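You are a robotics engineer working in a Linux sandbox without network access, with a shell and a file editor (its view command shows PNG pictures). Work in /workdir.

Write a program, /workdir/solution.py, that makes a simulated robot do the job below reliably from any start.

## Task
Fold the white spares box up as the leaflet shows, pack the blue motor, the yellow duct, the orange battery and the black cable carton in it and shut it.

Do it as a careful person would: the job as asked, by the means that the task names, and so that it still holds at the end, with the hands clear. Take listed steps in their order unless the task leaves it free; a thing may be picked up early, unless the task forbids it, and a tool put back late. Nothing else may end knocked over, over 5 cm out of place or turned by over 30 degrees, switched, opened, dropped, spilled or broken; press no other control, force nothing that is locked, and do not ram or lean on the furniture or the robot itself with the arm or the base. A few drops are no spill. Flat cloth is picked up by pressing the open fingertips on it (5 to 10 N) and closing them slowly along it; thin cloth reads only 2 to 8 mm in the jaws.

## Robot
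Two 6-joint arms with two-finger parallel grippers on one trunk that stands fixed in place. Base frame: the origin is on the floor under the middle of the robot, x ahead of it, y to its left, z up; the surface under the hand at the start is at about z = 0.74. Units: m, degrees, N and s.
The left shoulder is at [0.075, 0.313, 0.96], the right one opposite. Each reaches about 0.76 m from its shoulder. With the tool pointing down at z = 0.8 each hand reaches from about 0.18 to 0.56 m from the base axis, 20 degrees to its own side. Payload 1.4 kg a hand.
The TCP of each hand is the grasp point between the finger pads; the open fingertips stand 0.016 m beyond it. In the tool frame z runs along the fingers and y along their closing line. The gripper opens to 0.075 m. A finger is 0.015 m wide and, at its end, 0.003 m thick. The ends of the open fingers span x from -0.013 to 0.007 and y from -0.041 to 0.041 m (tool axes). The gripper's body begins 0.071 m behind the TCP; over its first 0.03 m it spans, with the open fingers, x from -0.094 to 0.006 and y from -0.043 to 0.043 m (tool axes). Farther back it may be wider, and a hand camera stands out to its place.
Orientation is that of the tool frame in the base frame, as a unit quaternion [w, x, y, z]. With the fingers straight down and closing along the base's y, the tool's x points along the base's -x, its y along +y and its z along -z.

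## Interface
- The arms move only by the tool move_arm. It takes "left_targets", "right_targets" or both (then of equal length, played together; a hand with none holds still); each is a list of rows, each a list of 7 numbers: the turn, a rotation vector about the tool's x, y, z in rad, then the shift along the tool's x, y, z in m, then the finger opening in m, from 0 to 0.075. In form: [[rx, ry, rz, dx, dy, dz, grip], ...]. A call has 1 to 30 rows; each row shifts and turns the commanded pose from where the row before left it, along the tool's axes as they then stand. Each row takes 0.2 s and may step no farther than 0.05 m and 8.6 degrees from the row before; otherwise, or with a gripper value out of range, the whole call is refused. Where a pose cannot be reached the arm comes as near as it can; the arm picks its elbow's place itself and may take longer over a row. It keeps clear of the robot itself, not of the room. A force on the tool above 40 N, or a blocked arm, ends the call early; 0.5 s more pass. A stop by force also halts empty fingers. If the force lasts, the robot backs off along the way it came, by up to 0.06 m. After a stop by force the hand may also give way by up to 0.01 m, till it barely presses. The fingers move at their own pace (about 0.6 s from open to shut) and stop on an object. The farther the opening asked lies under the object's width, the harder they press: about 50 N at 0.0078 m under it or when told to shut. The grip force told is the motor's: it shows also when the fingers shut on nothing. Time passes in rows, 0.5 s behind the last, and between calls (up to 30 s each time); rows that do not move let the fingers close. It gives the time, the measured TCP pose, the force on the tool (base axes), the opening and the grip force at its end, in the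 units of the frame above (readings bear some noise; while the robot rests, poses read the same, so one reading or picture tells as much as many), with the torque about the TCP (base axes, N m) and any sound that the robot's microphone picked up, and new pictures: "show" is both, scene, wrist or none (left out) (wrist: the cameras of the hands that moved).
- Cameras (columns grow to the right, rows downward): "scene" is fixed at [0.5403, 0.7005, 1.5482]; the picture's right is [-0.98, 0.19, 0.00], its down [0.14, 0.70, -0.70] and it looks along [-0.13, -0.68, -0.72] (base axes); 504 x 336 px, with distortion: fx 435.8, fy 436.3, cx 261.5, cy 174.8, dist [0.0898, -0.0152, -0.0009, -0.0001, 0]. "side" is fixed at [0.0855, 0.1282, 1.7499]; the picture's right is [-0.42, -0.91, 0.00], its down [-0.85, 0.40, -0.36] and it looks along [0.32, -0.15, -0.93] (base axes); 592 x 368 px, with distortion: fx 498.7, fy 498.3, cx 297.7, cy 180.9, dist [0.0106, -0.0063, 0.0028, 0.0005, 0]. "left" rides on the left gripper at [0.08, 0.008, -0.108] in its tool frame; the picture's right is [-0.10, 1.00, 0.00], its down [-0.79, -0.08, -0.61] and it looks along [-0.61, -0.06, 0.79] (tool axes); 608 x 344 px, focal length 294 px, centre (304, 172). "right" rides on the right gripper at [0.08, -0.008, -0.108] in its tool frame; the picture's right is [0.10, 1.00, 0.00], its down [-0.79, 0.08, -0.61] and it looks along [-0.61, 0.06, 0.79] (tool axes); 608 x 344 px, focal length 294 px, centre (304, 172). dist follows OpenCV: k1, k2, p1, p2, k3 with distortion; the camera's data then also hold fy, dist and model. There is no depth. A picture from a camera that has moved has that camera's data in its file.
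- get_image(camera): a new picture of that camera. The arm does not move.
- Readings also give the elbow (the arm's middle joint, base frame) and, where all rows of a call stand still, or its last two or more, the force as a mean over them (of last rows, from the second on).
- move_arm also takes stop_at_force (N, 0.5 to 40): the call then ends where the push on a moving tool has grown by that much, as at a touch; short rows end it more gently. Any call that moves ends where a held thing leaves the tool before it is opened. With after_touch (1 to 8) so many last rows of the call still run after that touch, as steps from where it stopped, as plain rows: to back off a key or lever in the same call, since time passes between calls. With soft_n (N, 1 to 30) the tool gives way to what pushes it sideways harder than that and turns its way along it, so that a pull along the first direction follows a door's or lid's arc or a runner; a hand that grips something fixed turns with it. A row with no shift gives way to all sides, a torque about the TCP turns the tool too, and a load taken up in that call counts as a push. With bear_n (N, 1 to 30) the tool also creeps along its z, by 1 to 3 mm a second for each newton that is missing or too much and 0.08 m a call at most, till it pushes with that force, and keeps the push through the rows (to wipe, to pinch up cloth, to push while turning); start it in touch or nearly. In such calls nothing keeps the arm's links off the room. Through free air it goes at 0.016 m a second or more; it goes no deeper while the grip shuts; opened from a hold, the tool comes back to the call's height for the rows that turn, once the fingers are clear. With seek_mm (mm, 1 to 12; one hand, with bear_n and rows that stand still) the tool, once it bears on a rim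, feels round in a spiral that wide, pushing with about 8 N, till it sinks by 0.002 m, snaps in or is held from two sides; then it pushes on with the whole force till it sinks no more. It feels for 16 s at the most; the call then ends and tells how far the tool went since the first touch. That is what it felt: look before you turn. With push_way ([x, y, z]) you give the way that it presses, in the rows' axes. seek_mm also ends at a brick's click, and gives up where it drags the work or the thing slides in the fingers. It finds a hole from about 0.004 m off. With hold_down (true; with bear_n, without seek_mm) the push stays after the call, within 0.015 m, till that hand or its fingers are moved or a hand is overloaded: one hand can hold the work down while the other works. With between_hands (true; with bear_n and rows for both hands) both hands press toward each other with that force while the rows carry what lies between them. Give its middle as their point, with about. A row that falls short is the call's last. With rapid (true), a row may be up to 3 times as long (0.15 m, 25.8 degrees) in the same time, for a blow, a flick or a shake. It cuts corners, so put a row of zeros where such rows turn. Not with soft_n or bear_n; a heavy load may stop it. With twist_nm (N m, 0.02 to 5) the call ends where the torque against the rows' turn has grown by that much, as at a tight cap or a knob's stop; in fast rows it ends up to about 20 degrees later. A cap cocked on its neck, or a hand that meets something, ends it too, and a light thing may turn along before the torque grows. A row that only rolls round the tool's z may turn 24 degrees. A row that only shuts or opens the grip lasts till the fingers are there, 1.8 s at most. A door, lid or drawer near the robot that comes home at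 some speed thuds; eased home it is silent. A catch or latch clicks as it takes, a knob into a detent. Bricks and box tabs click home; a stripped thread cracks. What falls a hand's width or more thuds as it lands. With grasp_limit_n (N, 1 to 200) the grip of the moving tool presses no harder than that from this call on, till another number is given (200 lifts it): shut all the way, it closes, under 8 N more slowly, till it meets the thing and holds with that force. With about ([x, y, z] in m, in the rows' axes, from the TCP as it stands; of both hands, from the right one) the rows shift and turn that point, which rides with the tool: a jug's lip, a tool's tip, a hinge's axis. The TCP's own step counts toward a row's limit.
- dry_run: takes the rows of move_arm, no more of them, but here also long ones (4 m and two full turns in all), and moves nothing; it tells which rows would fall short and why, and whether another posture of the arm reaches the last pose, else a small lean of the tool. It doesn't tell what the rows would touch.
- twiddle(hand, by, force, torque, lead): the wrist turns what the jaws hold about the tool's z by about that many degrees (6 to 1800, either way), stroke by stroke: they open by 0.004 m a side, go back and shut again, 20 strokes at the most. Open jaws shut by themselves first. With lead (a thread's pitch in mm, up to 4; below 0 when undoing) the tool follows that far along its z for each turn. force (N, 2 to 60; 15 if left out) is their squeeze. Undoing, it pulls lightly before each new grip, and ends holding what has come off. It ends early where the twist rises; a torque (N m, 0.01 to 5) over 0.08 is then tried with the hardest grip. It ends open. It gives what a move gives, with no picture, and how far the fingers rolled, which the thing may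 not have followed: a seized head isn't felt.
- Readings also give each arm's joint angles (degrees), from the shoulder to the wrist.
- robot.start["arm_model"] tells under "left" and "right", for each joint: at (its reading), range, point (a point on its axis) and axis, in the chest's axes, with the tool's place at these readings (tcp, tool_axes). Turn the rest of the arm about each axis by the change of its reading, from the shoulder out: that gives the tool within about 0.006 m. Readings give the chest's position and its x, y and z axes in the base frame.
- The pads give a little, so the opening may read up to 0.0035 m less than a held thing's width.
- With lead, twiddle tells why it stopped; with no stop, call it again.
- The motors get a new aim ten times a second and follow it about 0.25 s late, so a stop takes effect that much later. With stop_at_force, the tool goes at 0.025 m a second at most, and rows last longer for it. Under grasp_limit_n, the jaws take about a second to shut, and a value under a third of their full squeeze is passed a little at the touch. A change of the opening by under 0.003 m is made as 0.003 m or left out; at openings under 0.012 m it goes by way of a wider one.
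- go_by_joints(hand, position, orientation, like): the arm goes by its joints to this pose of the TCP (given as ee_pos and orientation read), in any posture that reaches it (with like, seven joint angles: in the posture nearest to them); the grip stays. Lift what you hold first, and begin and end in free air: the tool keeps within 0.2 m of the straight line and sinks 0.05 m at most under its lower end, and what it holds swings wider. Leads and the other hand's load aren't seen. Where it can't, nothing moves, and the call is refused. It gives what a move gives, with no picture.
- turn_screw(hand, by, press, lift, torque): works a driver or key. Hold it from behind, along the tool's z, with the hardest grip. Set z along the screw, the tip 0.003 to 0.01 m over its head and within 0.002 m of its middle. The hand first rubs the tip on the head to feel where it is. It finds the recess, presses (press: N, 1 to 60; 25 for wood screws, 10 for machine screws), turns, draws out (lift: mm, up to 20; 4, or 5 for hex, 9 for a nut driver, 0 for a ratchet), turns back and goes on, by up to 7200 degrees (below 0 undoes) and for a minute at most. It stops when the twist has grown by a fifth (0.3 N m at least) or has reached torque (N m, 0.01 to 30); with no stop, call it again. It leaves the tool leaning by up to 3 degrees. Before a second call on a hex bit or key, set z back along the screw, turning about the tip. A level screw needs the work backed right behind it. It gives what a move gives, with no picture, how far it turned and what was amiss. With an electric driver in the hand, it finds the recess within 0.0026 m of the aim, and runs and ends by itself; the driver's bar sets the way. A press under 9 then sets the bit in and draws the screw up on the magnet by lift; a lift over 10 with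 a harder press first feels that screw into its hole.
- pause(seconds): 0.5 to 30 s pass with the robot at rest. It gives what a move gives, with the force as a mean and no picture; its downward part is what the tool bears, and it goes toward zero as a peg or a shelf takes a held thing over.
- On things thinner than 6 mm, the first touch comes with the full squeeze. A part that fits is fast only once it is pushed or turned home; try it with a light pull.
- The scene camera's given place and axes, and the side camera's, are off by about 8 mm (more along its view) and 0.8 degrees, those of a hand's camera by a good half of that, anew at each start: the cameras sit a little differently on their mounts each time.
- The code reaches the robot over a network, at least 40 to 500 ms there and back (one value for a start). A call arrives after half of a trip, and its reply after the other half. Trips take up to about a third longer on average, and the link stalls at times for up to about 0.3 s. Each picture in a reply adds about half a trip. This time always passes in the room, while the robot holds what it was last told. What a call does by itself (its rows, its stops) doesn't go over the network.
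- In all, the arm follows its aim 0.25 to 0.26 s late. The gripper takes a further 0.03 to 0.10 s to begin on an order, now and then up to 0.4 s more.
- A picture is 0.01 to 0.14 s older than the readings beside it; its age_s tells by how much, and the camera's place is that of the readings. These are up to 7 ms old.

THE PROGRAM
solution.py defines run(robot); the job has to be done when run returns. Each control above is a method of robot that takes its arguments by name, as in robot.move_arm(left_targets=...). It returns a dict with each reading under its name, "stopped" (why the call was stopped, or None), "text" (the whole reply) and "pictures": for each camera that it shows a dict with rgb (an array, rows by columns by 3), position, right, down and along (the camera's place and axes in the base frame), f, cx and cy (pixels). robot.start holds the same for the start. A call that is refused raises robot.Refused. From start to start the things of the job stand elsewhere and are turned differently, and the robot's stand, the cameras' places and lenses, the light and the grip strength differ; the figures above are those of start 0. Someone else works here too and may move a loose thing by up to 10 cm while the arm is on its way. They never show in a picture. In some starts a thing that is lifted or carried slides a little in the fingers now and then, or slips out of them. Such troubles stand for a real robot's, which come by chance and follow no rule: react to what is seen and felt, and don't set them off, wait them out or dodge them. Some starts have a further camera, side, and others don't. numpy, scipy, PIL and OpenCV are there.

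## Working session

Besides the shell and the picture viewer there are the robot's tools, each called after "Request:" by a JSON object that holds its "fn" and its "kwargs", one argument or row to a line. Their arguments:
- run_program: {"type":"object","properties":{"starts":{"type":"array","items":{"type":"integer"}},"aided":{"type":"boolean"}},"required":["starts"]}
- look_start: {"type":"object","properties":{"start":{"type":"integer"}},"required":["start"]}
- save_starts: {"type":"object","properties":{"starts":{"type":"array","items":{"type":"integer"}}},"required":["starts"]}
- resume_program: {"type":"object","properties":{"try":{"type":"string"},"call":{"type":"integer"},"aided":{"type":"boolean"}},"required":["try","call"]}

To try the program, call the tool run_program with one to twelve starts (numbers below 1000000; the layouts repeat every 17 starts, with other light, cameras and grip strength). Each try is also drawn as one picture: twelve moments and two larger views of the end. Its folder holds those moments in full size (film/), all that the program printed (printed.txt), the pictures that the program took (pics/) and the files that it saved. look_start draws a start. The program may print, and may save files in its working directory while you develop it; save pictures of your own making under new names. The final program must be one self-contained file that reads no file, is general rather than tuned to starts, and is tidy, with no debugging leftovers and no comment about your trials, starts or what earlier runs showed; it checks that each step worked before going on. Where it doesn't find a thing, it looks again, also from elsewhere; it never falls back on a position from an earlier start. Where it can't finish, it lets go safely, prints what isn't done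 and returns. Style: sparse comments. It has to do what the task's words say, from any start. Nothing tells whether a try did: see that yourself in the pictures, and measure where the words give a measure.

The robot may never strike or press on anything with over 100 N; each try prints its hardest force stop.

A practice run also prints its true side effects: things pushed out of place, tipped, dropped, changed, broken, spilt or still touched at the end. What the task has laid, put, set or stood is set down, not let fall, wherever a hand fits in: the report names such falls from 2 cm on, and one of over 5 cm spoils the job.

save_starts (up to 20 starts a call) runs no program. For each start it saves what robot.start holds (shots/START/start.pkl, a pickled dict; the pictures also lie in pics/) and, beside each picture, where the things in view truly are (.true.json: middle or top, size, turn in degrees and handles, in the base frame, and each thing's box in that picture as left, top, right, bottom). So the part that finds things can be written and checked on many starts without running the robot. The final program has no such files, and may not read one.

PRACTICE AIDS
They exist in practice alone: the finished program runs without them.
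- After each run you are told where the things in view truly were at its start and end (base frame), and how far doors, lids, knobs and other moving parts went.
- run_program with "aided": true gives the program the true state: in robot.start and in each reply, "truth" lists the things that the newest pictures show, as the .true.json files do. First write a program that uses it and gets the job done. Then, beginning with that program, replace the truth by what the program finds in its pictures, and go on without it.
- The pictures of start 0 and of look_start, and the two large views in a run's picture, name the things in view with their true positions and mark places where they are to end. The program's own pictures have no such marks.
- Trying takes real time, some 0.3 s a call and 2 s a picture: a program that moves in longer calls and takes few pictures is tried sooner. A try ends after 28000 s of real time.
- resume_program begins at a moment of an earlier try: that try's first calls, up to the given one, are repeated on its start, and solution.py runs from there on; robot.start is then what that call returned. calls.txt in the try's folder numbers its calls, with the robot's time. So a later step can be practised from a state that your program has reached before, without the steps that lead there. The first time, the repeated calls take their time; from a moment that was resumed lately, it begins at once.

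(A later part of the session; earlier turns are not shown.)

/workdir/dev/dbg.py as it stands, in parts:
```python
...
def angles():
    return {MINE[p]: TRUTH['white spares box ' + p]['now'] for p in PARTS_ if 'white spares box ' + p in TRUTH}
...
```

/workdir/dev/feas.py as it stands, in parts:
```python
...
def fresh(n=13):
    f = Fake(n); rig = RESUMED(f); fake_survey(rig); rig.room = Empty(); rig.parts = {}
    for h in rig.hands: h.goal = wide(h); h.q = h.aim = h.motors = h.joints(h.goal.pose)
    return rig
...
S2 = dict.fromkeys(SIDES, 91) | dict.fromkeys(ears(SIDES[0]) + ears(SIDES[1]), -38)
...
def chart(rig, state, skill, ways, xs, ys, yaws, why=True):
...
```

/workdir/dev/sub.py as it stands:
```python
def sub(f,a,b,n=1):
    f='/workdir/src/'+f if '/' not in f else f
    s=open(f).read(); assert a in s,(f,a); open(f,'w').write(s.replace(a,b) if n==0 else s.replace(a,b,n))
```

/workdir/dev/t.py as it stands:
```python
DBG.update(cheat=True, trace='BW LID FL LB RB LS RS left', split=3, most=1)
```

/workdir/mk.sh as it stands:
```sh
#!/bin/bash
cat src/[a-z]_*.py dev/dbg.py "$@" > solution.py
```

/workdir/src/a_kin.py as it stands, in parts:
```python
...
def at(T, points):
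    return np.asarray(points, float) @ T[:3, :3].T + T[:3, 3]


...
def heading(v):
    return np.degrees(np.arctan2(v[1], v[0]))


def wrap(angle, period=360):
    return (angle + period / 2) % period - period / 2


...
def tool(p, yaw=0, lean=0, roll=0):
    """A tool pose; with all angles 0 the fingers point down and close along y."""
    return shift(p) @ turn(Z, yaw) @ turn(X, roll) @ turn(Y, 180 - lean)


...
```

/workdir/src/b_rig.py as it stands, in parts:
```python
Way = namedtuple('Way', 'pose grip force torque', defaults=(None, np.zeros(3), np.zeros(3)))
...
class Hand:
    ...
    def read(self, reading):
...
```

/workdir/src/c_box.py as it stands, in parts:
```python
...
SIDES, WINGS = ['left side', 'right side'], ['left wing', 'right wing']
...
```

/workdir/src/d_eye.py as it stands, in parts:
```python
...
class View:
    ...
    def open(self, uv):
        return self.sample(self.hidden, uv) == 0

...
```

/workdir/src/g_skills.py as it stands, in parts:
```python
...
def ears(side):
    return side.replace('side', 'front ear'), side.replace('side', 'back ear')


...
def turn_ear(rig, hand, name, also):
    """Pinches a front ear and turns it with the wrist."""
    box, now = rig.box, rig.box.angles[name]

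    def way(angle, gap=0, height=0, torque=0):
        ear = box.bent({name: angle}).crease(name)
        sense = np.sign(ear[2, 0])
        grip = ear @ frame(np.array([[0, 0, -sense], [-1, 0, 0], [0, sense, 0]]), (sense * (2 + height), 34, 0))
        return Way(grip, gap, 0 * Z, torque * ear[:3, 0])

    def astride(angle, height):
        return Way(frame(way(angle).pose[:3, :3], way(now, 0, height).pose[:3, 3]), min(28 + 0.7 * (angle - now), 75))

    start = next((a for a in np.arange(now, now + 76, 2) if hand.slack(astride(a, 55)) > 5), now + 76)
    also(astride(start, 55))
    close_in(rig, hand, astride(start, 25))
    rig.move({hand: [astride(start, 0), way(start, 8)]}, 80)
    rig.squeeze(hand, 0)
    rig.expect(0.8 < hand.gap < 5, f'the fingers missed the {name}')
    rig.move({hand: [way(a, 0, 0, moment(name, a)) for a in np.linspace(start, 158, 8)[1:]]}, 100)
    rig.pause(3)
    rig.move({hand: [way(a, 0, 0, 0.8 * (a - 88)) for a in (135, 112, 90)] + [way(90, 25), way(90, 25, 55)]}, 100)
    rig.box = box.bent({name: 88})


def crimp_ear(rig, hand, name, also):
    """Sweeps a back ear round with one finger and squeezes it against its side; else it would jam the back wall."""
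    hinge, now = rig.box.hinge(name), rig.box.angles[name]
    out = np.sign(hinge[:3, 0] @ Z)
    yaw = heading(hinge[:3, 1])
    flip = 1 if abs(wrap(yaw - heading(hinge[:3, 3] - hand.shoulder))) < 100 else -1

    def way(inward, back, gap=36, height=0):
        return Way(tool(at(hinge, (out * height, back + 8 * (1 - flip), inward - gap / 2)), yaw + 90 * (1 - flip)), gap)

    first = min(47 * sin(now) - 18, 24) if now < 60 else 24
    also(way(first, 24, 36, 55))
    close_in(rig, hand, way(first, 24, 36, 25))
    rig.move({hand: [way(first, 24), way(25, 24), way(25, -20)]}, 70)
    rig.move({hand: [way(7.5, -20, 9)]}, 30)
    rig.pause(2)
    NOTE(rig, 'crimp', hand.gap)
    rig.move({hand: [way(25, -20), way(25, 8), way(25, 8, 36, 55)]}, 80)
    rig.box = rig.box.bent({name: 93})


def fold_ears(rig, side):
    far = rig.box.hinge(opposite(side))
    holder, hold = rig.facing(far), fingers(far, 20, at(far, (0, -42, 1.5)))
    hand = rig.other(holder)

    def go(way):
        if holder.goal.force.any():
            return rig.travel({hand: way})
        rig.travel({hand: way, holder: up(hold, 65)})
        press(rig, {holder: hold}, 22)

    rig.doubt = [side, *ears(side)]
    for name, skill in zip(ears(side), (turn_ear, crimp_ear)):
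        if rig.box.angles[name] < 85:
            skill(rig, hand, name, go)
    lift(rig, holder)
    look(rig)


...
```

```bash
cd /workdir; cat src/d_eye.py src/e_room.py
```

```text
# ---- seeing ----

CELL = 4
GRID = np.stack([*np.meshgrid(np.arange(80, 920, CELL), np.arange(-620, 620, CELL), indexing='ij')], -1)


def cell(points):
    """Row and column of the table's grid under the points."""
    index = np.round((np.asarray(points)[..., :2] - GRID[0, 0]) / CELL).astype(int)
    return tuple(np.moveaxis(np.clip(index, 0, np.array(GRID.shape[:2]) - 1), -1, 0))


def lens(picture):
    return frame(np.array([picture[k] for k in ('right', 'down', 'along')]).T, 1000 * np.array(picture['position']))


class View:
    """One picture; eye is the pose of its camera."""

    def __init__(self, name, picture, eye):
        self.name, self.picture, self.eye = name, picture, eye
        self.rgb = np.asarray(picture['rgb'], np.float32)
        self.white = self.rgb.min(2)
        self.focal = np.array([picture['f'], picture.get('fy', picture['f'])])
        self.hidden = np.zeros(self.white.shape, np.float32)

    def pixels(self, points, eye=None):
        x, y, z = np.moveaxis(at(inv(self.eye if eye is None else eye), points), -1, 0)
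        x, y = x / np.maximum(z, 1e-3), y / np.maximum(z, 1e-3)
        k1, k2, p1, p2, k3 = self.picture.get('dist', np.zeros(5))
        r = np.minimum(x * x + y * y, 1.2)
        gain = 1 + r * (k1 + r * (k2 + r * k3)) + 2 * (p1 * y + p2 * x)
        uv = np.stack([x * gain + p2 * r, y * gain + p1 * r], -1) * self.focal + [self.picture['cx'], self.picture['cy']]
        return np.where(z[..., None] > 15, uv.clip(-9e3, 9e3) - 0.5, -1e4)

    def hide(self, more=()):
        """Masks the robot and more clusters of balls."""
        self.hidden[:] = 0
        for balls in [part for hand, q, gap in self.arms for part in hand.body(q, gap)[:2 if hand is self.hand else 7]] + [PLATE, *more]:
            uv = self.pixels(balls[:, None, :3] + (1.1 * balls[:, None, 3:] + 3) * AROUND).reshape(-1, 2)
            if (uv[:, 0] > -1e4).sum() > 2:
                cv2.fillConvexPoly(self.hidden, cv2.convexHull(np.int32(uv[uv[:, 0] > -1e4])), 1)

    def sample(self, image, uv):
        return map_coordinates(image, [uv[..., 1], uv[..., 0]], order=1, cval=np.nan)

    def open(self, uv):
        return self.sample(self.hidden, uv) == 0

    def from_above(self, height=0):
        """The picture laid on the table's grid, with NaN where it shows nothing of it."""
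        uv = np.float32(self.pixels(np.dstack([GRID, np.full(GRID.shape[:2], TABLE + height)])))
        return np.where(self.open(uv)[..., None], cv2.remap(self.rgb, uv, None, cv2.INTER_LINEAR), np.nan)


AROUND = np.array([unit(np.array(v) - 1) for v in np.ndindex(3, 3, 3)])
Edges = namedtuple('Edges', 'panels points uv normals')


def edges(view, box):
    """Where the picture should step from white card to a cut edge or to the table."""
    eye = view.eye[:3, 3]
    upper = (box.local(eye)[RIM_PANEL, 0, 2] > CARD / 2)[:, None]
    near, far = RIM + CARD * Z * upper, RIM + CARD * Z * ~upper
    points = box.placed(RIM_PANEL, near)
    ray = points - eye
    reach = np.linalg.norm(ray, axis=1)
    across = np.cross(box.placed(RIM_PANEL, near + np.cross(Z, RIM_OUT)) - points, ray)
    across *= np.sign((across * (box.placed(RIM_PANEL, near + RIM_OUT) - points)).sum(1))[:, None]
    across *= (reach / view.focal[0] / (np.linalg.norm(across, axis=1) + 1e-9))[:, None]
    strip = ((box.placed(RIM_PANEL, far) - points) * across).sum(1) / ((across ** 2).sum(1) + 1e-9)
    inner, outer = (box.hits(eye, points + across * s[:, None]) for s in (np.full(len(RIM), -1.5), strip.clip(0) + 1.5))
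    others = np.where(np.arange(len(NAMES))[:, None] == RIM_PANEL, np.inf, np.minimum(inner, outer))
    free = others.min(0) > 1 - 5 / reach
    inner, outer, dark = np.isfinite(inner.min(0)), np.isfinite(outer.min(0)), RIM_CUT & (strip > 0.9)
    first, second = free & inner & (dark | ~outer), free & dark & outer
    panels, flat = np.r_[RIM_PANEL[first], RIM_PANEL[second]], np.r_[near[first], far[second]]
    points, along = box.placed(panels, flat), np.cross(Z, np.r_[RIM_OUT[first], RIM_OUT[second]])
    uv = view.pixels(points)
    normals = (view.pixels(box.placed(panels, flat + along)) - uv)[:, ::-1] * [1, -1]
    normals *= np.sign((normals * (view.pixels(points + np.r_[across[first], -across[second]]) - uv)).sum(1))[:, None]
    normals /= np.linalg.norm(normals, axis=1)[:, None] + 1e-9
    seen = view.open(uv + 3 * normals) & view.open(uv - 3 * normals) & normals.any(1)
    return Edges(panels[seen], flat[seen], uv[seen], normals[seen])


def steps(view, found, radius):
    """The fall in brightness across each edge, at offsets up to radius, and these offsets."""
    offsets = np.arange(-radius - 1, radius + 1.1, 0.5)
    line = view.sample(view.white, found.uv[:, None] + offsets[:, None] * found.normals[:, None])
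    inside, outside = line[:, :-4], line[:, 4:]
    lit = np.clip(3 * inside / np.nanmax(np.c_[line, np.ones(len(line))], 1)[:, None] - 1.4, 0, 1)
    return np.nan_to_num(lit * (inside - outside) / (inside + 20)), offsets[2:-2]


def support(view, box, radius=1.5):
    """How well the picture bears out each edge, from -1 to 1."""
    found = edges(view, box)
    return found.panels, np.clip(steps(view, found, radius)[0].max(1, initial=0) / 0.1 - 1, -1, 1)


def match(view, box, radius):
    """The edges, moved to where the picture has them."""
    found = edges(view, box)
    fall, offsets = steps(view, found, radius + 1)
    best = offsets[(fall * (1 - 0.5 * np.abs(offsets) / (radius + 2))).argmax(1)][:, None]
    peak = np.where(np.abs(offsets - best) < 1.6, fall, 0)
    weight = (peak - 0.4 * peak.max(1)[:, None]).clip(0) + 1e-9
    moved = found._replace(uv=found.uv + found.normals * ((weight @ offsets) / weight.sum(1))[:, None])
    return Edges(*(column[peak.max(1) > 0.08] for column in moved))


def refine(views, model, x, sigma, radii, extra=tuple):
    """Fits x, which is expected within sigma of zero; model(x) gives the box and the cameras' poses."""
    for radius in radii:
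        box, eyes = model(x)
        for view, eye in zip(views, eyes):
            view.eye = eye
        found = [match(view, box, radius) for view in views]

        def misses(x):
            box, eyes = model(x)
            return np.concatenate([((view.pixels(box.placed(e.panels, e.points), eye) - e.uv) * e.normals).sum(1)
                                   for view, eye, e in zip(views, eyes, found)] + [extra(), x / sigma])

        miss = misses(x)
        J = np.array([(misses(x + 0.01 * row) - miss) / 0.01 for row in np.diag(sigma)]).T
        count, step, weight = sum(len(e.uv) for e in found), np.zeros(len(x)), np.ones(len(miss))
        for slack in radius * np.array([1, 0.6, 0.4, 0.3, 0.25, 0.25]):
            weight[:count] = 0.3 / (1 + ((miss + J @ step)[:count] / slack) ** 2) / max(slack, 0.6) ** 2
            information = J.T @ (J * weight[:, None])
            step = -np.linalg.solve(information, J.T @ (weight * miss))
        x = x + step * sigma
    for view, eye in zip(views, model(x)[1]):
        view.eye = eye
    return x, sigma * np.sqrt(np.diag(np.linalg.inv(information)))


def search(views, box, yaws):
    """For each turn the place where the box fits the pictures best, the likeliest first."""
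    maps, rough = [], []
    for view in views:
        white = view.from_above(CARD).min(2)
        table, card = np.nanpercentile(white[30:140, 80:240], [35, 93])
        maps.append(np.float32(np.nan_to_num(np.clip(4 * (white - table) / (card - table + 1) - 1.6, -1, 1))))
    for yaw in yaws:
        turned, score = box.moved(spot(*box.pose[:2, 3], yaw)), 0
        for view, white in zip(views, maps):
            rim, eye, shape = turned.rim(), view.eye[:3, 3], np.zeros((161, 161), np.float32)
            rim = eye + (rim - eye) * (eye[2] - TABLE - CARD) / (eye[2] - rim[:, 2:])
            for k in range(len(NAMES)):
                corners = (rim[RIM_PANEL == k, :2] - box.pose[:2, 3])[:, ::-1] / CELL + 80
                cv2.fillConvexPoly(shape, cv2.convexHull(np.int32(corners.round())), 1)
            halo = cv2.dilate(shape, np.ones((9, 9))) - shape
            score = score + cv2.filter2D(white, -1, shape / shape.sum() - halo / halo.sum(), borderType=cv2.BORDER_CONSTANT)
        score = np.where((np.abs(GRID - (400, 0)) < (230, 280)).all(2), score, -9)
        rough.append((score.max(), *GRID.reshape(-1, 2)[score.argmax()], yaw))
    return [box.moved(spot(*place)) for _, *place in sorted(rough, reverse=True)]


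# ---- the table and what stands on it ----

FLOOR = np.dstack([GRID, np.full(GRID.shape[:2], TABLE)])


def middle_of(values, axis):
    return np.ma.median(np.ma.masked_invalid(values), axis).filled(np.nan)


def apart_from(thing):
    return thing.distance(FLOOR.reshape(-1, 3)).reshape(GRID.shape[:2])


def table_edge(lines, places):
    """The innermost place at which the pictures change colour along a whole line."""
    steps = np.log(lines[:, 2:] / lines[:, :-2])
    step = np.where(np.isfinite(steps[..., 0]).sum(2) > 30, np.abs(middle_of(steps, 2)).sum(2), np.nan)
    step = np.nan_to_num(middle_of(step, 0))
    return places[max(find_peaks(step, prominence=0.15)[0], default=-1) + 1]


class Room:
    def __init__(self, views, box, parts=()):
        for view in views:
            view.hide([part.balls() for part in parts])
        blank = apart_from(box)
        maps = np.array([view.from_above() + 8 for view in views])
        names = np.array([view.name for view in views])
        self.greys = {name: middle_of(maps[names == name][:, np.abs(blank - 35) < 25].reshape(-1, 3), 0) for name in set(names)}
        maps /= np.array([self.greys[name] for name in names])[:, None, None]
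        maps[:, blank < 8] = np.nan
        self.near = table_edge(maps[:, 10:80, 85:255], GRID[10:80, 0, 0])
        self.right = table_edge(maps[:, 45:130, 10:105].swapaxes(1, 2), GRID[0, 10:105, 1])
        plain = (np.abs(np.log(maps.mean(3)) + 0.1) < 0.4) & (maps.max(3) < 1.13 * maps.min(3))
        seen = np.isfinite(maps[..., 0])
        self.bare = np.any([cv2.erode(np.uint8(p | ~s), np.ones((3, 3))) & s for p, s in zip(plain, seen)], 0) | (blank < 14)
        for part in parts:
            self.bare |= apart_from(part) < 16
        filled = ~self.bare & (seen.any(0) | (GRID[..., 0] > 560)) & self.bears(FLOOR)
        filled = cv2.morphologyEx(np.uint8(filled), cv2.MORPH_OPEN, np.ones((3, 3)))
        filled |= np.maximum.accumulate(cv2.morphologyEx(filled, cv2.MORPH_OPEN, np.ones((1, 55))) & (GRID[..., 0] > 480), 0)
        self.apart = CELL * (cv2.distanceTransform(1 - filled, cv2.DIST_L2, 5) - cv2.distanceTransform(filled, cv2.DIST_L2, 5))

    def bears(self, points, spare=8):
        return (points[..., 0] > self.near + spare) & (points[..., 1] > self.right + spare)

    def distance(self, points):
        """Things are taken to be steep hills on their footprints."""
        beside, height = self.apart[cell(points)], points[:, 2] - TABLE
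        return np.max([beside, (1.8 * beside + height - 20) / 2.06, height - 280], 0)


Kind = namedtuple('Kind', 'size layers tint berth')  # layers: height and inset; tint: log of red and blue over green
KINDS = {'black cable carton': Kind((68, 28, 18), [(0, 0), (18, 0)], None, (17, 6, 90)),
         'orange battery': Kind((68, 20, 20), [(0, 4), (4, 0.5), (16, 0.5), (20, 4)], (0.8, -0.8), (-20, 6, 90)),
         'yellow duct': Kind((48, 48, 26), [(0, -2), (2, -2), (26, 2)], (0.2, -1.3), (66, 2, 0)),
         'blue motor': Kind((50, 50, 28), [(0, 0), (28, 0)], (-0.55, 0.45), (-65, 2, 0))}


class Part:
    """A thing to pack; its frame lies under its middle, x along its length."""

    def __init__(self, name, pose):
        self.name, self.pose = name, pose
        self.size = np.array(KINDS[name].size, float)
        self.round = self.size[0] == self.size[1]

    def points(self):
        angles = np.arange(0, 360, 15)
        ring = np.c_[cos(angles), sin(angles)] if self.round else np.array([(-1, -1), (-1, 1), (1, -1), (1, 1)])
        return at(self.pose, np.vstack([np.c_[ring * (self.size[:2] / 2 - inset), np.full(len(ring), z)]
                                        for z, inset in KINDS[self.name].layers]))

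    def balls(self):
        length, width, height = self.size
        points = [(x * (length - width) / 2, 0, height / 2) for x in (-1, 0, 1)]
        return np.c_[at(self.pose, points), np.full(3, width / 2 + 2)]

    def distance(self, points):
        local = np.abs(at(inv(self.pose), points) - Z * self.size / 2)
        if self.round:
            local[:, 0], local[:, 1] = np.hypot(local[:, 0], local[:, 1]), 0
        return np.linalg.norm((local - self.size / 2).clip(0), axis=1)


def tinted(view, grey, name):
    """How much each pixel has the part's colour, from 0 to 1, or NaN where the robot is."""
    rgb = (view.rgb + 8) / grey
    hue, tint = np.log(rgb[..., ::2] / rgb[..., 1:2]), KINDS[name].tint
    if tint is None:
        share = ((0.78 - rgb.max(2)) / 0.28).clip(0, 1) * (2 - 7 * np.linalg.norm(hue, axis=2)).clip(0, 1)
    else:
        along, across = np.moveaxis(hue @ np.array([tint, (-tint[1], tint[0])]).T / np.dot(tint, tint), 2, 0)
        share = (2 * along - 0.3).clip(0, 1) * (2 - 4.5 * np.abs(across) / (np.abs(along) + 0.05)).clip(0, 1)
    size = int(np.clip(5 * view.focal[0] / (view.eye[2, 3] - TABLE), 2, 8)) * 2 + 1
    share = cv2.morphologyEx(cv2.medianBlur(np.float32(share), 3), cv2.MORPH_CLOSE, np.ones((size, size)))
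    return np.where(view.hidden > 0, np.nan, share)


def likeness(views, images, part, reach):
    """How sharply the part's colour ends at its outline, from 0 to 1."""
    points, total, weight = part.points(), 0, 1e-3
    for view, image in zip(views, images):
        uv = view.pixels(points)
        scale = view.focal[0] / np.linalg.norm(points.mean(0) - view.eye[:3, 3])
        ring = cv2.convexHull(np.float32(uv))[:, 0]
        if len(ring) > 2 and uv.min() > -500:
            ring = np.r_[ring, ring[:1]]
            length = np.r_[0, np.cumsum(np.linalg.norm(np.diff(ring, axis=0), axis=1))]
            ring = np.array([np.interp(np.linspace(0, length[-1], 49), length, column) for column in ring.T]).T
            normals = np.diff(ring, axis=0)[:, ::-1] * [1, -1] * 48 / length[-1]
            offsets = max(reach * scale, 1.5) * np.array([-1, -0.4, 0.4, 1])
            fall = view.sample(image, (ring[1:] + ring[:-1])[:, None] / 2 + offsets[:, None] * normals[:, None]) @ [1, 1, -1, -1]
            total += scale * np.nansum(fall) / 96
            weight += scale * (0.9 * np.isfinite(fall).mean() + 0.1 * np.isfinite(fall).any())
    return total / weight


def find_part(rig, views, name):
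    """The part as the pictures show it, or None; it is sought where it was, then all over the table."""
    images = [tinted(view, rig.room.greys[view.name], name) for view in views]

    def fitted(x, y, yaw, floor):
        part = lambda v: Part(name, shift(0, 0, floor) @ spot(*v))
        v = np.array([x, y, yaw], float)
        for reach in (7, 2.5):
            v = minimize(lambda v: -likeness(views, images, part(v), reach), v, method='Nelder-Mead',
                         options=dict(initial_simplex=v + reach * np.r_[np.eye(3), [np.zeros(3)]], xatol=0.3, fatol=0.01)).x
        return likeness(views, images, part(v), 4), part(v)

    found = []
    if name in rig.parts:
        found.append(fitted(*where(rig.parts[name].pose), rig.parts[name].pose[2, 3] - TABLE))
    if not found or found[0][0] < 0.5:
        shares = np.array([view.sample(image, view.pixels(FLOOR + 12 * Z)) for view, image in zip(views, images)])
        votes = np.float32(np.nansum(shares, 0) / (np.isfinite(shares).sum(0) + 0.5))
        round_it = FLOOR[:25, :25].reshape(-1, 3)
        stencils = [Part(name, spot(*GRID[12, 12], yaw)).distance(round_it).reshape(25, 25) for yaw in range(0, 180, 15)]
        fits = np.array([cv2.filter2D(votes, -1, (d < 1) / (d < 1).sum() - (np.abs(d - 10) < 5) / (np.abs(d - 10) < 5).sum()) for d in stencils])
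        fits *= rig.room.bears(FLOOR, 0) & (GRID[..., 0] < 760) & (np.abs(GRID[..., 1]) < 520)
        for other in rig.parts.values():
            fits *= (other.name == name) | (apart_from(other) > 3)
        for _ in range(3):
            k, *index = np.unravel_index(fits.argmax(), fits.shape)
            found.append(fitted(*GRID[tuple(index)], 15 * k, 0))
            fits *= np.linalg.norm(GRID - GRID[tuple(index)], axis=2) > 50
            if found[-1][0] > 0.48:
                break
    score, part = max(found, key=lambda pair: pair[0])
    SCORES[name] = [round(s, 2) for s, _ in found]
    return part if score > 0.35 else None
```

```bash
cd /workdir; cat src/f_survey.py; cat dev/feas.py; cat dev/f3.py; cat dev/fake.py
```

```text
# ---- finding the blank, and learning from it where the cameras and the fingertips truly lie ----

HAND_ERROR = np.array([1, 1, 1, 3.5, 1.2, 2, 12, 10, 6, 0.3, 0.4, 0.1, 4, 4, 5, 0.5, 0.5, 0.5])
EYE_ERROR = np.array([8, 8, 12, 0.8, 0.8, 0.8])
PEEPS = [(-40, 90, 190, -30, 20, 0), (0, 150, 120, 0, 10, -30), (20, 70, 130, -80, 10, 0), (-30, 10, 150, -60, 30, 15),
         (-10, 80, 120, 50, 0, -10), (30, 130, 110, -100, 30, 0), (-20, -20, 130, -15, 5, -10), (50, 60, 170, -20, 30, 0)]


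def slid(box, x):
    return box.moved(box.pose @ shift(x[0], x[1], 0) @ turn(Z, x[2]))


def find_blank(views):
    """The flat blank as each fixed camera has it, if any shows it."""
    found = []
    for view in views:
        for box in search([view], Box(spot(400, 0)), range(0, 360, 5))[:3]:
            x, _ = refine([view], lambda x: (slid(box, x), [view.eye]), np.zeros(3), np.array([10., 10, 5]), (6, 4, 2))
            found.append((support(view, slid(box, x))[1].sum(), slid(box, x)))
    score, box = max(found, key=lambda pair: pair[0])
    return box if score > 110 else None


def fingertips(views):
    """The pixels of the two open fingertips, which stand still in the hand's pictures."""
    bright = cv2.GaussianBlur(np.max([view.rgb.max(2) for view in views], axis=0), (0, 0), 0.6)
    tips = []
    for u, v in views[0].pixels(at(views[0].hand.pose(views[0].q), OPEN_TIPS)).astype(int):
        window = cv2.resize(bright[v - 30:v + 40, u - 35:u + 35], None, fx=8, fy=8)
        dark = window < (np.percentile(window[-150:], 10) + np.median(window[:100])) / 2
        labels = cv2.connectedComponents(np.uint8(dark))[1]
        rows, columns = np.nonzero(labels == np.bincount(labels[-1][dark[-1]], minlength=2).argmax())
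        end = (rows > rows.min() + 8) & (rows < rows.min() + 32)
        tips.append(((columns[end].mean() + 0.5) / 8 + u - 35.5, rows.min() / 8 + v - 30.5))
    return np.array(tips)


OPEN_TIPS = np.array([(9.5, -39, 0), (9.5, 39, 0)])


def lined_up(view, box):
    """The camera's pose, tilted and panned so that the blank lies near its edges in the picture."""
    found = edges(view, box)
    shifts = np.array(list(np.ndindex(21, 21))) * 5. - 50
    uv = found.uv + shifts[:, None]
    inside, outside = (view.sample(view.white, uv + s * found.normals) for s in (-5, 5))
    u, v = shifts[np.nan_to_num((inside - outside) / (inside + 20)).clip(-0.2, 0.3).sum(1).argmax()]
    return view.eye @ turn(np.array([v, -u, 0]) / view.focal[0], np.degrees(1))


def calibrate(rig, views, blank):
    told, shares = dict(rig.eyes), {rig.left: slice(3, 21), rig.right: slice(21, 39)}
    own = {hand: [view for view in views if view.hand is hand] for hand in rig.hands}
    tips = {hand: fingertips(own[hand]) for hand in rig.hands}

    def model(x):
        for hand, share in shares.items():
            hand.correct(x[share])
        rig.eyes = {name: eye @ nudge(error) for (name, eye), error in zip(told.items(), x[39:].reshape(-1, 6))}
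        return slid(blank, x), [view.hand.eye(view.q) if view.hand else rig.eyes[view.name] for view in used]

    def tip_misses():
        return np.ravel([2 * (own[hand][0].pixels(OPEN_TIPS, hand.camera) - tips[hand]) for hand in rig.hands])

    sigma = np.r_[20, 20, 3, HAND_ERROR, HAND_ERROR, np.tile(EYE_ERROR, len(told))]
    used = [view for view in views if not view.hand]
    x, _ = refine(used, model, np.zeros(len(sigma)), sigma, (14, 10, 6, 3, 2), tip_misses)
    box = slid(blank, x)
    for hand, share in shares.items():
        for view in own[hand]:
            start = lined_up(view, box)
            refine([view], lambda e: (box, [start @ nudge(e)]), np.zeros(6), np.array([15., 15, 15, 3, 3, 3]), (16, 10, 6, 3))
        weights = [max(support(view, box)[1].sum(), 0) / 100 for view in own[hand]]

        def off(errors):
            hand.correct(errors)
            gone = [inv(view.eye) @ hand.eye(view.q) for view in own[hand]]
            return np.r_[np.ravel([w * np.r_[T[:3, 3] / 4, spin(T)] for T, w in zip(gone, weights)]), errors / HAND_ERROR / 2]

        x[share] = least_squares(off, np.zeros(18), loss='cauchy').x
    used = views
    x, _ = refine(used, model, x, sigma, (8, 5, 3, 2, 2), tip_misses)
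    rig.box = slid(blank, x)
    for hand in rig.hands:
        hand.goal = Way(hand.pose(), hand.grip)
    for view in views:
        view.hide()
    return x


def wide(hand):
    return Way(tool((240, 480 * hand.side, 950), 0, 10), 75)


def survey(rig):
    views = [rig.view(name, rig.robot.start['pictures'][name]) for name in rig.eyes]
    for out in (0, 110):
        rig.travel({h: shift(0, out * h.side, 0) @ wide(h).pose for h in rig.hands})
        views += [rig.view(name) for name in rig.eyes]
        blank = find_blank(views)
        if blank:
            break
    rig.expect(blank, 'the flat box is not to be seen')
    middle = np.clip(at(blank.pose, (0, 45, 0)), (330, -60, TABLE), (410, 60, TABLE))
    for hand in rig.hands:
        for x, y, z, yaw, lean, roll in PEEPS:
            pose = tool(middle + (x, y * hand.side, z), yaw * hand.side, lean, roll * hand.side)
            rig.travel({hand: Way(hand.pose(hand.nearest(pose)), 75), rig.other(hand): wide(rig.other(hand))})
            rig.pause(0.5)
            views.append(rig.view(hand.name))
        views += [rig.view(name) for name in rig.eyes]
    SURVEY(rig, views)
    calibrate(rig, views, blank)
    rig.room = Room(views, rig.box)
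    for name in reversed(KINDS):
        rig.parts[name] = find_part(rig, views, name) or seek(rig, name)
    rig.room = Room(views, rig.box, rig.parts.values())


def seek(rig, name):
    """Looks for a part from more places."""
    for x, y in ((330, 300), (330, -300), (460, 250), (460, -250), (300, 120), (300, -120), (280, 420), (280, -420)):
        hand = rig.left if y > 0 else rig.right
        rig.travel({hand: hand.pose(hand.nearest(tool((x, y, TABLE + 210), 0, 10))), rig.other(hand): wide(rig.other(hand))})
        rig.pause(0.5)
        part = find_part(rig, [rig.view(camera) for camera in (*rig.eyes, hand.name)], name)
        if part:
            return part
    raise Trouble(f'the {name} is not to be seen')


# ---- seeing how the box stands ----

SPANS = {'side': (0, 110), 'ear': (-60, 120), 'wall': (0, 100), 'top': (0, 90), 'lid': (-5, 100), 'wing': (0, 110), 'flap': (0, 110)}
LOOKOUTS = [(-60, 230, 165, -25, 15, -12), (-90, 280, 200, -30, 15, -12), (-90, 340, 240, -35, 20, -15), (-90, 420, 240, -45, 25, -15)]


def lookout(rig, hand):
    for x, y, z, yaw, lean, roll in LOOKOUTS:
        place = (np.clip(rig.box.pose[0, 3] + x, 285, 380), y * hand.side + rig.box.pose[1, 3].clip(-40, 40), TABLE + z)
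        q = hand.nearest(tool(place, yaw * hand.side, lean, roll * hand.side))
        if rig.clearance({hand: (q, 0), rig.other(hand): (rig.other(hand).joints(wide(rig.other(hand)).pose), 0)}) > 40:
            break
    return Way(hand.pose(q), 0)


def credit(views, box):
    """For each panel, how many of its edges the pictures bear out, less those that they gainsay, and how many they show."""
    panels, marks = map(np.concatenate, zip(*(support(view, box, 2) for view in views)))
    return np.bincount(panels, marks, len(NAMES)), np.bincount(panels, minlength=len(NAMES))


def fitted_box(rig, views, box, radii):
    """The box, moved and bent to fit the pictures."""
    eyes = [view.hand.eye(view.q) if view.hand else rig.eyes[view.name] for view in views]
    sigma = np.r_[12, 12, 4, [8 if name in rig.doubt else 1.5 for name in box.angles], np.tile([0.5, 0.5, 0.5, 0.1, 0.1, 0.1], len(views))]

    def model(x):
        bent = box.bent({name: angle + more for (name, angle), more in zip(box.angles.items(), x[3:])})
        return slid(bent, x), [eye @ nudge(error) for eye, error in zip(eyes, x[17:].reshape(-1, 6))]

    return model(refine(views, model, np.zeros(len(sigma)), sigma, radii)[0])[0]


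def sighted(rig, views, guess):
    """The box that fits the pictures best, beginning from a guess, and the share of its edges that they bear out."""
    box = fitted_box(rig, views, guess, (9, 5, 3))
    for name in rig.doubt:
        marks, counts = credit(views, box)
        if marks[NAMES.index(name)] < 0.75 * counts[NAMES.index(name)] + 2:
            bent = [box.bent({name: angle}) for angle in range(*SPANS[name.split()[-1]], 5)]
            best = max(bent, key=lambda box: credit(views, box)[0].sum())
            box = max(box, fitted_box(rig, views, best, (5, 3)), key=lambda box: credit(views, box)[0].sum())
    box = fitted_box(rig, views, box, (2,))
    marks, counts = credit(views, box)
    return box, marks.sum() / (counts.sum() + 20)


def seen_box(rig, views, guess):
    box, share = sighted(rig, views, guess)
    if share < 0.6:
        yaw = where(guess.pose)[2]
        found = [sighted(rig, views, rough) for rough in search(views, guess, yaw + np.arange(-60, 61, 5))[:2]]
        box, share = max([(box, share)] + found, key=lambda pair: pair[1])
    return box, share


def look(rig):
    if rig.rehearsing:
        rig.doubt = ()
        return
    rig.travel({hand: lookout(rig, hand) for hand in rig.hands})
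    rig.pause(0.5)
    views = [rig.view(name) for name in (*rig.eyes, 'left', 'right')]
    guess = rig.box
    box, share = seen_box(rig, views, guess)
    box = LOOKED(rig, views, guess, box, share)
    rig.box, rig.doubt = box, ()
    for name in rig.parts:
        rig.parts[name] = find_part(rig, views, name) or rig.parts[name]
    return views
import sys, inspect
argv = sys.argv[1:]; sys.argv = sys.argv[:1]
exec(open('/workdir/dev/fake.py').read().split("\nif __name__")[0])
COUNT = collections.Counter()
class Empty:
    apart = np.full(GRID.shape[:2], 500.); bare = np.ones(GRID.shape[:2], bool); near = 100; right = -600
    def bears(s, p, spare=8): return (p[..., 0] > s.near + spare) & (p[..., 1] > s.right + spare)
    def distance(s, p): return np.full(len(p), 500.)
def fresh(n=13):
    f = Fake(n); rig = RESUMED(f); fake_survey(rig); rig.room = Empty(); rig.parts = {}
    for h in rig.hands: h.goal = wide(h); h.q = h.aim = h.motors = h.joints(h.goal.pose)
    return rig
LAST = {}
_need = Rig.need
def need(self, ease, what):
    if ease < LAST.get('ease', 9):
        fr = [f for f in inspect.stack(0)[1:7] if f.function not in ('move', 'imagine', 'travel', 'close_in', 'lift', 'work', 'press', 'hold_front', 'pinch', 'release', 'haul')]
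        LAST.update(ease=ease, what=f'{what[:18]}@{fr[0].function}:{fr[0].lineno}')
    _need(self, ease, what)
S0 = {}
S1 = dict(zip(SIDES, (9, 9)))
S2 = dict.fromkeys(SIDES, 91) | dict.fromkeys(ears(SIDES[0]) + ears(SIDES[1]), -38)
S3 = S2 | dict.fromkeys(ears(SIDES[0]) + ears(SIDES[1]), 84)
S4 = S3 | {'front wall': 12}
S5 = S3 | dict(zip(FRONT, (89.4, 82, 97)))
S6 = S5 | {'back wall': 45, 'lid': 11}
S7 = S6 | {WINGS[0]: 90}
S8 = S7 | {WINGS[1]: 90}
S9 = S8 | {'back wall': 34, 'lid': 8, 'flap': 52}
def chart(rig, state, skill, ways, xs, ys, yaws, why=True):
    whys = collections.Counter()
    Rig.need = need if why else _need
    _print('      ' + '   '.join(f'yaw {a:<4d}'.ljust(2 * len(ys)) for a in yaws), ' ys', list(ys))
    for x in xs:
        row = []
        for a in yaws:
            cells = ''
            for y in ys:
                best, bw = -9, None
                for how in ways:
                    rig.box = Box(spot(x, y, a), state); LAST.clear()
                    e = rig.rehearse(skill, *how)[0]
                    if e + 1e-3 * LAST.get('ease', 0) > best: best, bw = e + 1e-3 * LAST.get('ease', 0), LAST.get('what')
                    if e >= 1: break
                cells += ' .' if best < 0.1 else ' #' if best > 0.95 else ' %d' % int(best * 10)
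                if best < 0.95: whys[bw] += 1
            row.append(cells)
        _print('%4d' % x, '   '.join(row))
    _print('   ', whys.most_common(5))
CL = ['fingerA']*len(FINGER)+['fingerB']*len(FINGER)+['palm']*len(PALM)+['wrist']*(len(WRIST)+1)+['camera']*len(CAMERA)+['fore']*6
def detail(rig, state, place, skill, how, below=12):
    rig.box = Box(spot(*place), state); out = {}
    def line(): return next(f'{f.function}:{f.lineno}' for f in inspect.stack(0)[2:9] if f.function not in ('move', 'imagine', 'travel', 'close_in', 'lift', 'work', 'press', 'hold_front', 'pinch', 'release', 'haul', 'clearance', 'slack', '<genexpr>', '<lambda>'))
    def rec(k, v, extra=''):
        if v < below:
            k = (line(), k)
            if v < out.get(k, (99,))[0]: out[k] = (round(v, 1), extra)
    _cl, _sl = Rig.clearance, Hand.slack
    def cl(self, postures, working=False):
        B = {h: np.vstack(h.body(*postures.get(h, ()))[:6]) for h in self.hands}; a, b = B.values()
        D = np.linalg.norm(a[:, None, :3] - b[:, :3], axis=2) - a[:, 3:] - b[:, 3] + 8; i, j = np.unravel_index(D.argmin(), D.shape); rec('hands', D.min(), (CL[i], CL[j]))
        for h in postures:
            P = B[h]; n = 2 * len(FINGER)
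            d = np.linalg.norm(np.maximum(PLATE[0, :3] - P[:, :3], P[:, :3] - PLATE[-1, :3]).clip(0), axis=1) - P[:, 3]; rec(h.name + ' plate', d.min(), CL[d.argmin()])
            d = (P[:, 2] - TABLE - P[:, 3])[n:]; rec(h.name + ' table', d.min(), CL[n + d.argmin()])
            d = (self.box.distance(P[:, :3]) - P[:, 3])[n:]; k = d.argmin()
            L = self.box.local(P[n + k, :3]); bs = np.maximum(EXTENT[:, :1] - L[..., :2], L[..., :2] - EXTENT[:, 1:]).clip(0)
            rec(h.name + ' box', d.min(), (CL[n + k], NAMES[((bs ** 2).sum(2) + L[..., 2] ** 2).argmin()]))
        return _cl(self, postures, working)
    def sl(h, way):
        v = _sl(h, way); q = h.joints(way.pose); qb = q + h.bias(way, q)
        rec(h.name + ' joints', v * 3, (q.round(), (qb - q).round())); return v
    Rig.clearance, Hand.slack, Rig.need = cl, sl, lambda *a: None
    rig.rehearse(skill, *how)
    Rig.clearance, Hand.slack, Rig.need = _cl, _sl, _need
    _print(skill.__name__, place, fmt(how))
    for k, v in out.items(): _print('   ', *k, *v)
exec(open('/workdir/dev/feas.py').read())
def real(n):
    TRUTH.clear(); f = Fake(n); rig = RESUMED(f); fake_survey(rig)
    for h in rig.hands: h.goal = wide(h); h.q = h.aim = h.motors = h.joints(h.goal.pose)
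    return rig
rig=real(5)
for yaw,lean in ((-56,0),(-56,-15),(-56,-25),(124,0),(124,10),(124,25),(100,10)):
    detail(rig,{},tuple(where(rig.box.pose).round()),pick,('orange battery',rig.right,yaw,lean))
import types
r=types.SimpleNamespace(start=dict(time=486.5,left_ee_pos=[.3,.3,.9],right_ee_pos=[.3,-.3,.9])); _print(RESUMED(r).stage)
"""Kinematic stand-in with perfect skills. usage: fake.py [-v] starts..."""
import sys, pickle, os, json, glob, time, collections, numpy as np
from scipy.spatial.transform import Rotation as Ro
os.makedirs(f'/tmp/fake/{os.getpid()}', exist_ok=True); os.chdir(f'/tmp/fake/{os.getpid()}')
exec(compile(open('/workdir/solution.py').read(), '/workdir/solution.py', 'exec'))
class Fake:
    class Refused(Exception): pass
    def __init__(s, n):
        s.n = n; s.start = pickle.load(open(f'/workdir/shots/{n}/start.pkl', 'rb')); s.t = 0; s.calls = 0
        s.start['truth'] = [t for f in glob.glob(f'/workdir/shots/{n}/pics/*.true.json') for t in json.load(open(f))['things']]
        s.r = dict(s.start, truth=None)
    def reply(s):
        for h in s.rig.hands:
            T = links(h.side, h.aim)[-1]; x, y, z, w = Ro.from_matrix(T[:3, :3]).as_quat()
            s.r[h.name + '_ee_pos'] = T[:3, 3] / 1000; s.r[h.name + '_orientation'] = [w, x, y, z]
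        s.calls += 1
        return dict(s.r, time=round(s.t, 1), stopped=None, text='')
    def move_arm(s, **k):
        n = len(k.get('left_targets') or k.get('right_targets')); s.t += 0.2 * n + 0.8
        for side in ('left', 'right'):
            if k.get(side + '_targets'): s.r[side + '_finger_gap'] = k[side + '_targets'][-1][6] + 0.003 * bool(len(getattr(s.rig, side).load))
        return s.reply()
    def pause(s, seconds): s.t += seconds + 0.3; return s.reply()
    def get_image(s, camera): s.t += 0.4; return s.reply()
init = Rig.__init__
def hook(self, robot): init(self, robot); robot.rig = self; self.heard = 'click'
Rig.__init__ = hook
Hand.bias = lambda s, w, q: 0
Rig.expect = lambda *a: None
STICK[:] = 1e-3; BACKLASH[:] = 0
def fake_survey(rig):
    n = rig.robot.n; views = [rig.view(name, rig.robot.start['pictures'][name]) for name in rig.eyes]
    rig.box = true_box()
    rig.parts = {k: Part(k, spot(*1000 * np.array(TRUTH[k]['centre'][:2]), TRUTH[k]['yaw'])) for k in reversed(KINDS)}
    real = [f for f in sorted(glob.glob('/workdir/runs/*_start*/state_*.pkl')) if int(f.split('_start')[1].split('/')[0]) % 17 == n]
    if real:
        r = load(real[0])[0]; rig.room = r.room
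    else:
        rig.room = Room(views, rig.box, rig.parts.values())
    rig.reply = rig.robot.reply()
JOB[0] = JOB[0]._replace(skill=fake_survey)
def look(rig):
    if not rig.rehearsing:
        rig.travel({hand: lookout(rig, hand) for hand in rig.hands}); rig.pause(2.5); rig.doubt = ()
def sight(rig, hand, name):
    rig.pause(2); return rig.parts[name]
def save(*a): pass
verbose = '-v' in sys.argv
_let_go = let_go
def let_go(rig):
    _let_go(rig)
    if COUNT['troubles'] > 2: raise SystemExit
def log(*a):
    s = ' '.join(map(str, a))
    if verbose and any(w in s for w in ('move to', 'awkward', 'parked', '>>', 'near/right')) or verbose and any(st.what in s and '==' not in s for st in JOB): _print(s)
    if 'move to' in s: COUNT['moves'] += 1
    if 'parked' in s: COUNT['parks'] += 1
    if '>> Trying' in s: COUNT['troubles'] += 1; verbose or _print('    ', s)
    if '>> Trying' in s and verbose: _print('     ', collections.Counter(WHY[-300:]).most_common(4))
    if '>> Not done' in s: COUNT[s[13:40]] += 1
print = lambda *a: log('>>', *a)
if __name__ == '__main__':
    for n in [a for a in sys.argv[1:] if a != '-v']:
        COUNT = collections.Counter(); TRUTH.clear(); DBG['stage'] = 0; t0 = time.time()
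        f = Fake(int(n)); run(f); _print(n, 'time', round(f.t), 'calls', f.calls, 'cpu', round(time.time() - t0), dict(COUNT), flush=True)
```

```bash
cd /workdir; export OMP_NUM_THREADS=1 OPENBLAS_NUM_THREADS=1; cat dev/sub.py; python3 - <<'E'
exec(open('/workdir/dev/sub.py').read())
sub('g_skills.py', '''    """Pinches a front ear and turns it with the wrist."""''', '''    """Pinches the near ear and turns it with the wrist."""''')
sub('g_skills.py', '''    """Sweeps a back ear round with one finger and squeezes it against its side; else it would jam the back wall."""
    hinge, now = rig.box.hinge(name), rig.box.angles[name]
    out = np.sign(hinge[:3, 0] @ Z)
    yaw = heading(hinge[:3, 1])
    flip = 1 if abs(wrap(yaw - heading(hinge[:3, 3] - hand.shoulder))) < 100 else -1

    def way(inward, back, gap=36, height=0):
        return Way(tool(at(hinge, (out * height, back + 8 * (1 - flip), inward - gap / 2)), yaw + 90 * (1 - flip)), gap)
''', '''    """Sweeps the far ear round with one finger and squeezes it against its side."""
    hinge, now = rig.box.hinge(name), rig.box.angles[name]

    def way(inward, out, gap=36, height=0):
        return Way(tool(at(hinge, (0, out, inward - gap / 2)) + height * Z, heading(hinge[:3, 1])), gap)
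''')
sub('g_skills.py', '''    for name, skill in zip(ears(side), (turn_ear, crimp_ear)):''', '''    for name, skill in zip(sorted(ears(side), key=lambda name: rig.box.hinge(name)[0, 3]), (turn_ear, crimp_ear)):''')
E
./mk.sh; cat > dev/f4.py <<'E'
exec(open('/workdir/dev/feas.py').read())
rig=fresh()
for side in SIDES:
    chart(rig,S2,fold_ears,[(side,)],(350,380,410,440),(-40,-10,10,40),(-105,-90,-75,75,90,105))
E
time python3 dev/f4.py; grep -n "pause" runs/049_start13/calls.txt | sed -n 20,50p; grep "==" runs/049_start13/log.txt
```

```text
def sub(f,a,b,n=1):
    f='/workdir/src/'+f if '/' not in f else f
    s=open(f).read(); assert a in s,(f,a); open(f,'w').write(s.replace(a,b) if n==0 else s.replace(a,b,n))
      yaw -105   yaw -90    yaw -75    yaw 75     yaw 90     yaw 105   ys [-40, -10, 10, 40]
 350  # 8 . .    4 4 4 5    . . . .    . . . .    5 4 4 4    . . 8 #
 380  . . . .    # # # #    8 7 7 8    8 7 7 8    # # # #    . . . .
 410  . . . .    # # # #    # # # #    # # # #    # # # #    . . . .
 440  . . . .    . . . #    # # # #    # # # #    # . . .    . . . .
    [('an arm would come @turn_ear:1409', 16), ('the left hand cann@go:1444', 13), ('the right hand can@go:1444', 13), ('an arm would come @go:1444', 8), ('the left hand cann@go:1443', 2)]
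      yaw -105   yaw -90    yaw -75    yaw 75     yaw 90     yaw 105   ys [-40, -10, 10, 40]
 350  . . . .    5 4 4 4    . . 8 #    # 8 . .    4 4 4 5    . . . .
 380  8 7 7 8    # # # #    . . . .    . . . .    # # # #    8 7 7 8
 410  # # # #    # # # #    . . . .    . . . .    # # # #    # # # #
 440  # # # #    # . . .    . . . .    . . . .    . . . #    # # # #
    [('an arm would come @turn_ear:1409', 16), ('the right hand can@go:1444', 13), ('the left hand cann@go:1444', 13), ('an arm would come @go:1444', 8), ('the right hand can@go:1443', 2)]
114:114 161.2 s pause
147:147 204.5 s pause
167:167 232.2 s pause
181:181 253.1 s pause
185:185 261.0 s pause
200:200 285.7 s pause
204:204 293.2 s pause
220:220 313.4 s pause
224:224 321.3 s pause
244:244 344.9 s pause
261:261 371.1 s pause
272:272 396.6 s pause
276:276 406.8 s pause
296:296 429.4 s pause
313:313 454.7 s pause
320:320 476.7 s pause
324:324 486.5 s pause
== 83.0 stage 1 make room | cpu 10
== 177.3 stage 2 raise the sides | cpu 16
== 321.3 stage 3 fold in the ears of the left side | cpu 24
== 406.8 stage 4 fold in the ears of the right side | cpu 27
== 486.5 stage 5 roll in the front wall | cpu 30
real	0m9.688s
user	0m9.590s
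sys	0m0.088s
```

```bash
cd /workdir; echo "DBG.update(cheat=True, trace='LS RS LF RF LB RB left', split=4, stop=5)" > dev/t.py; ./mk.sh dev/t.py
```

```text
(no output)
```

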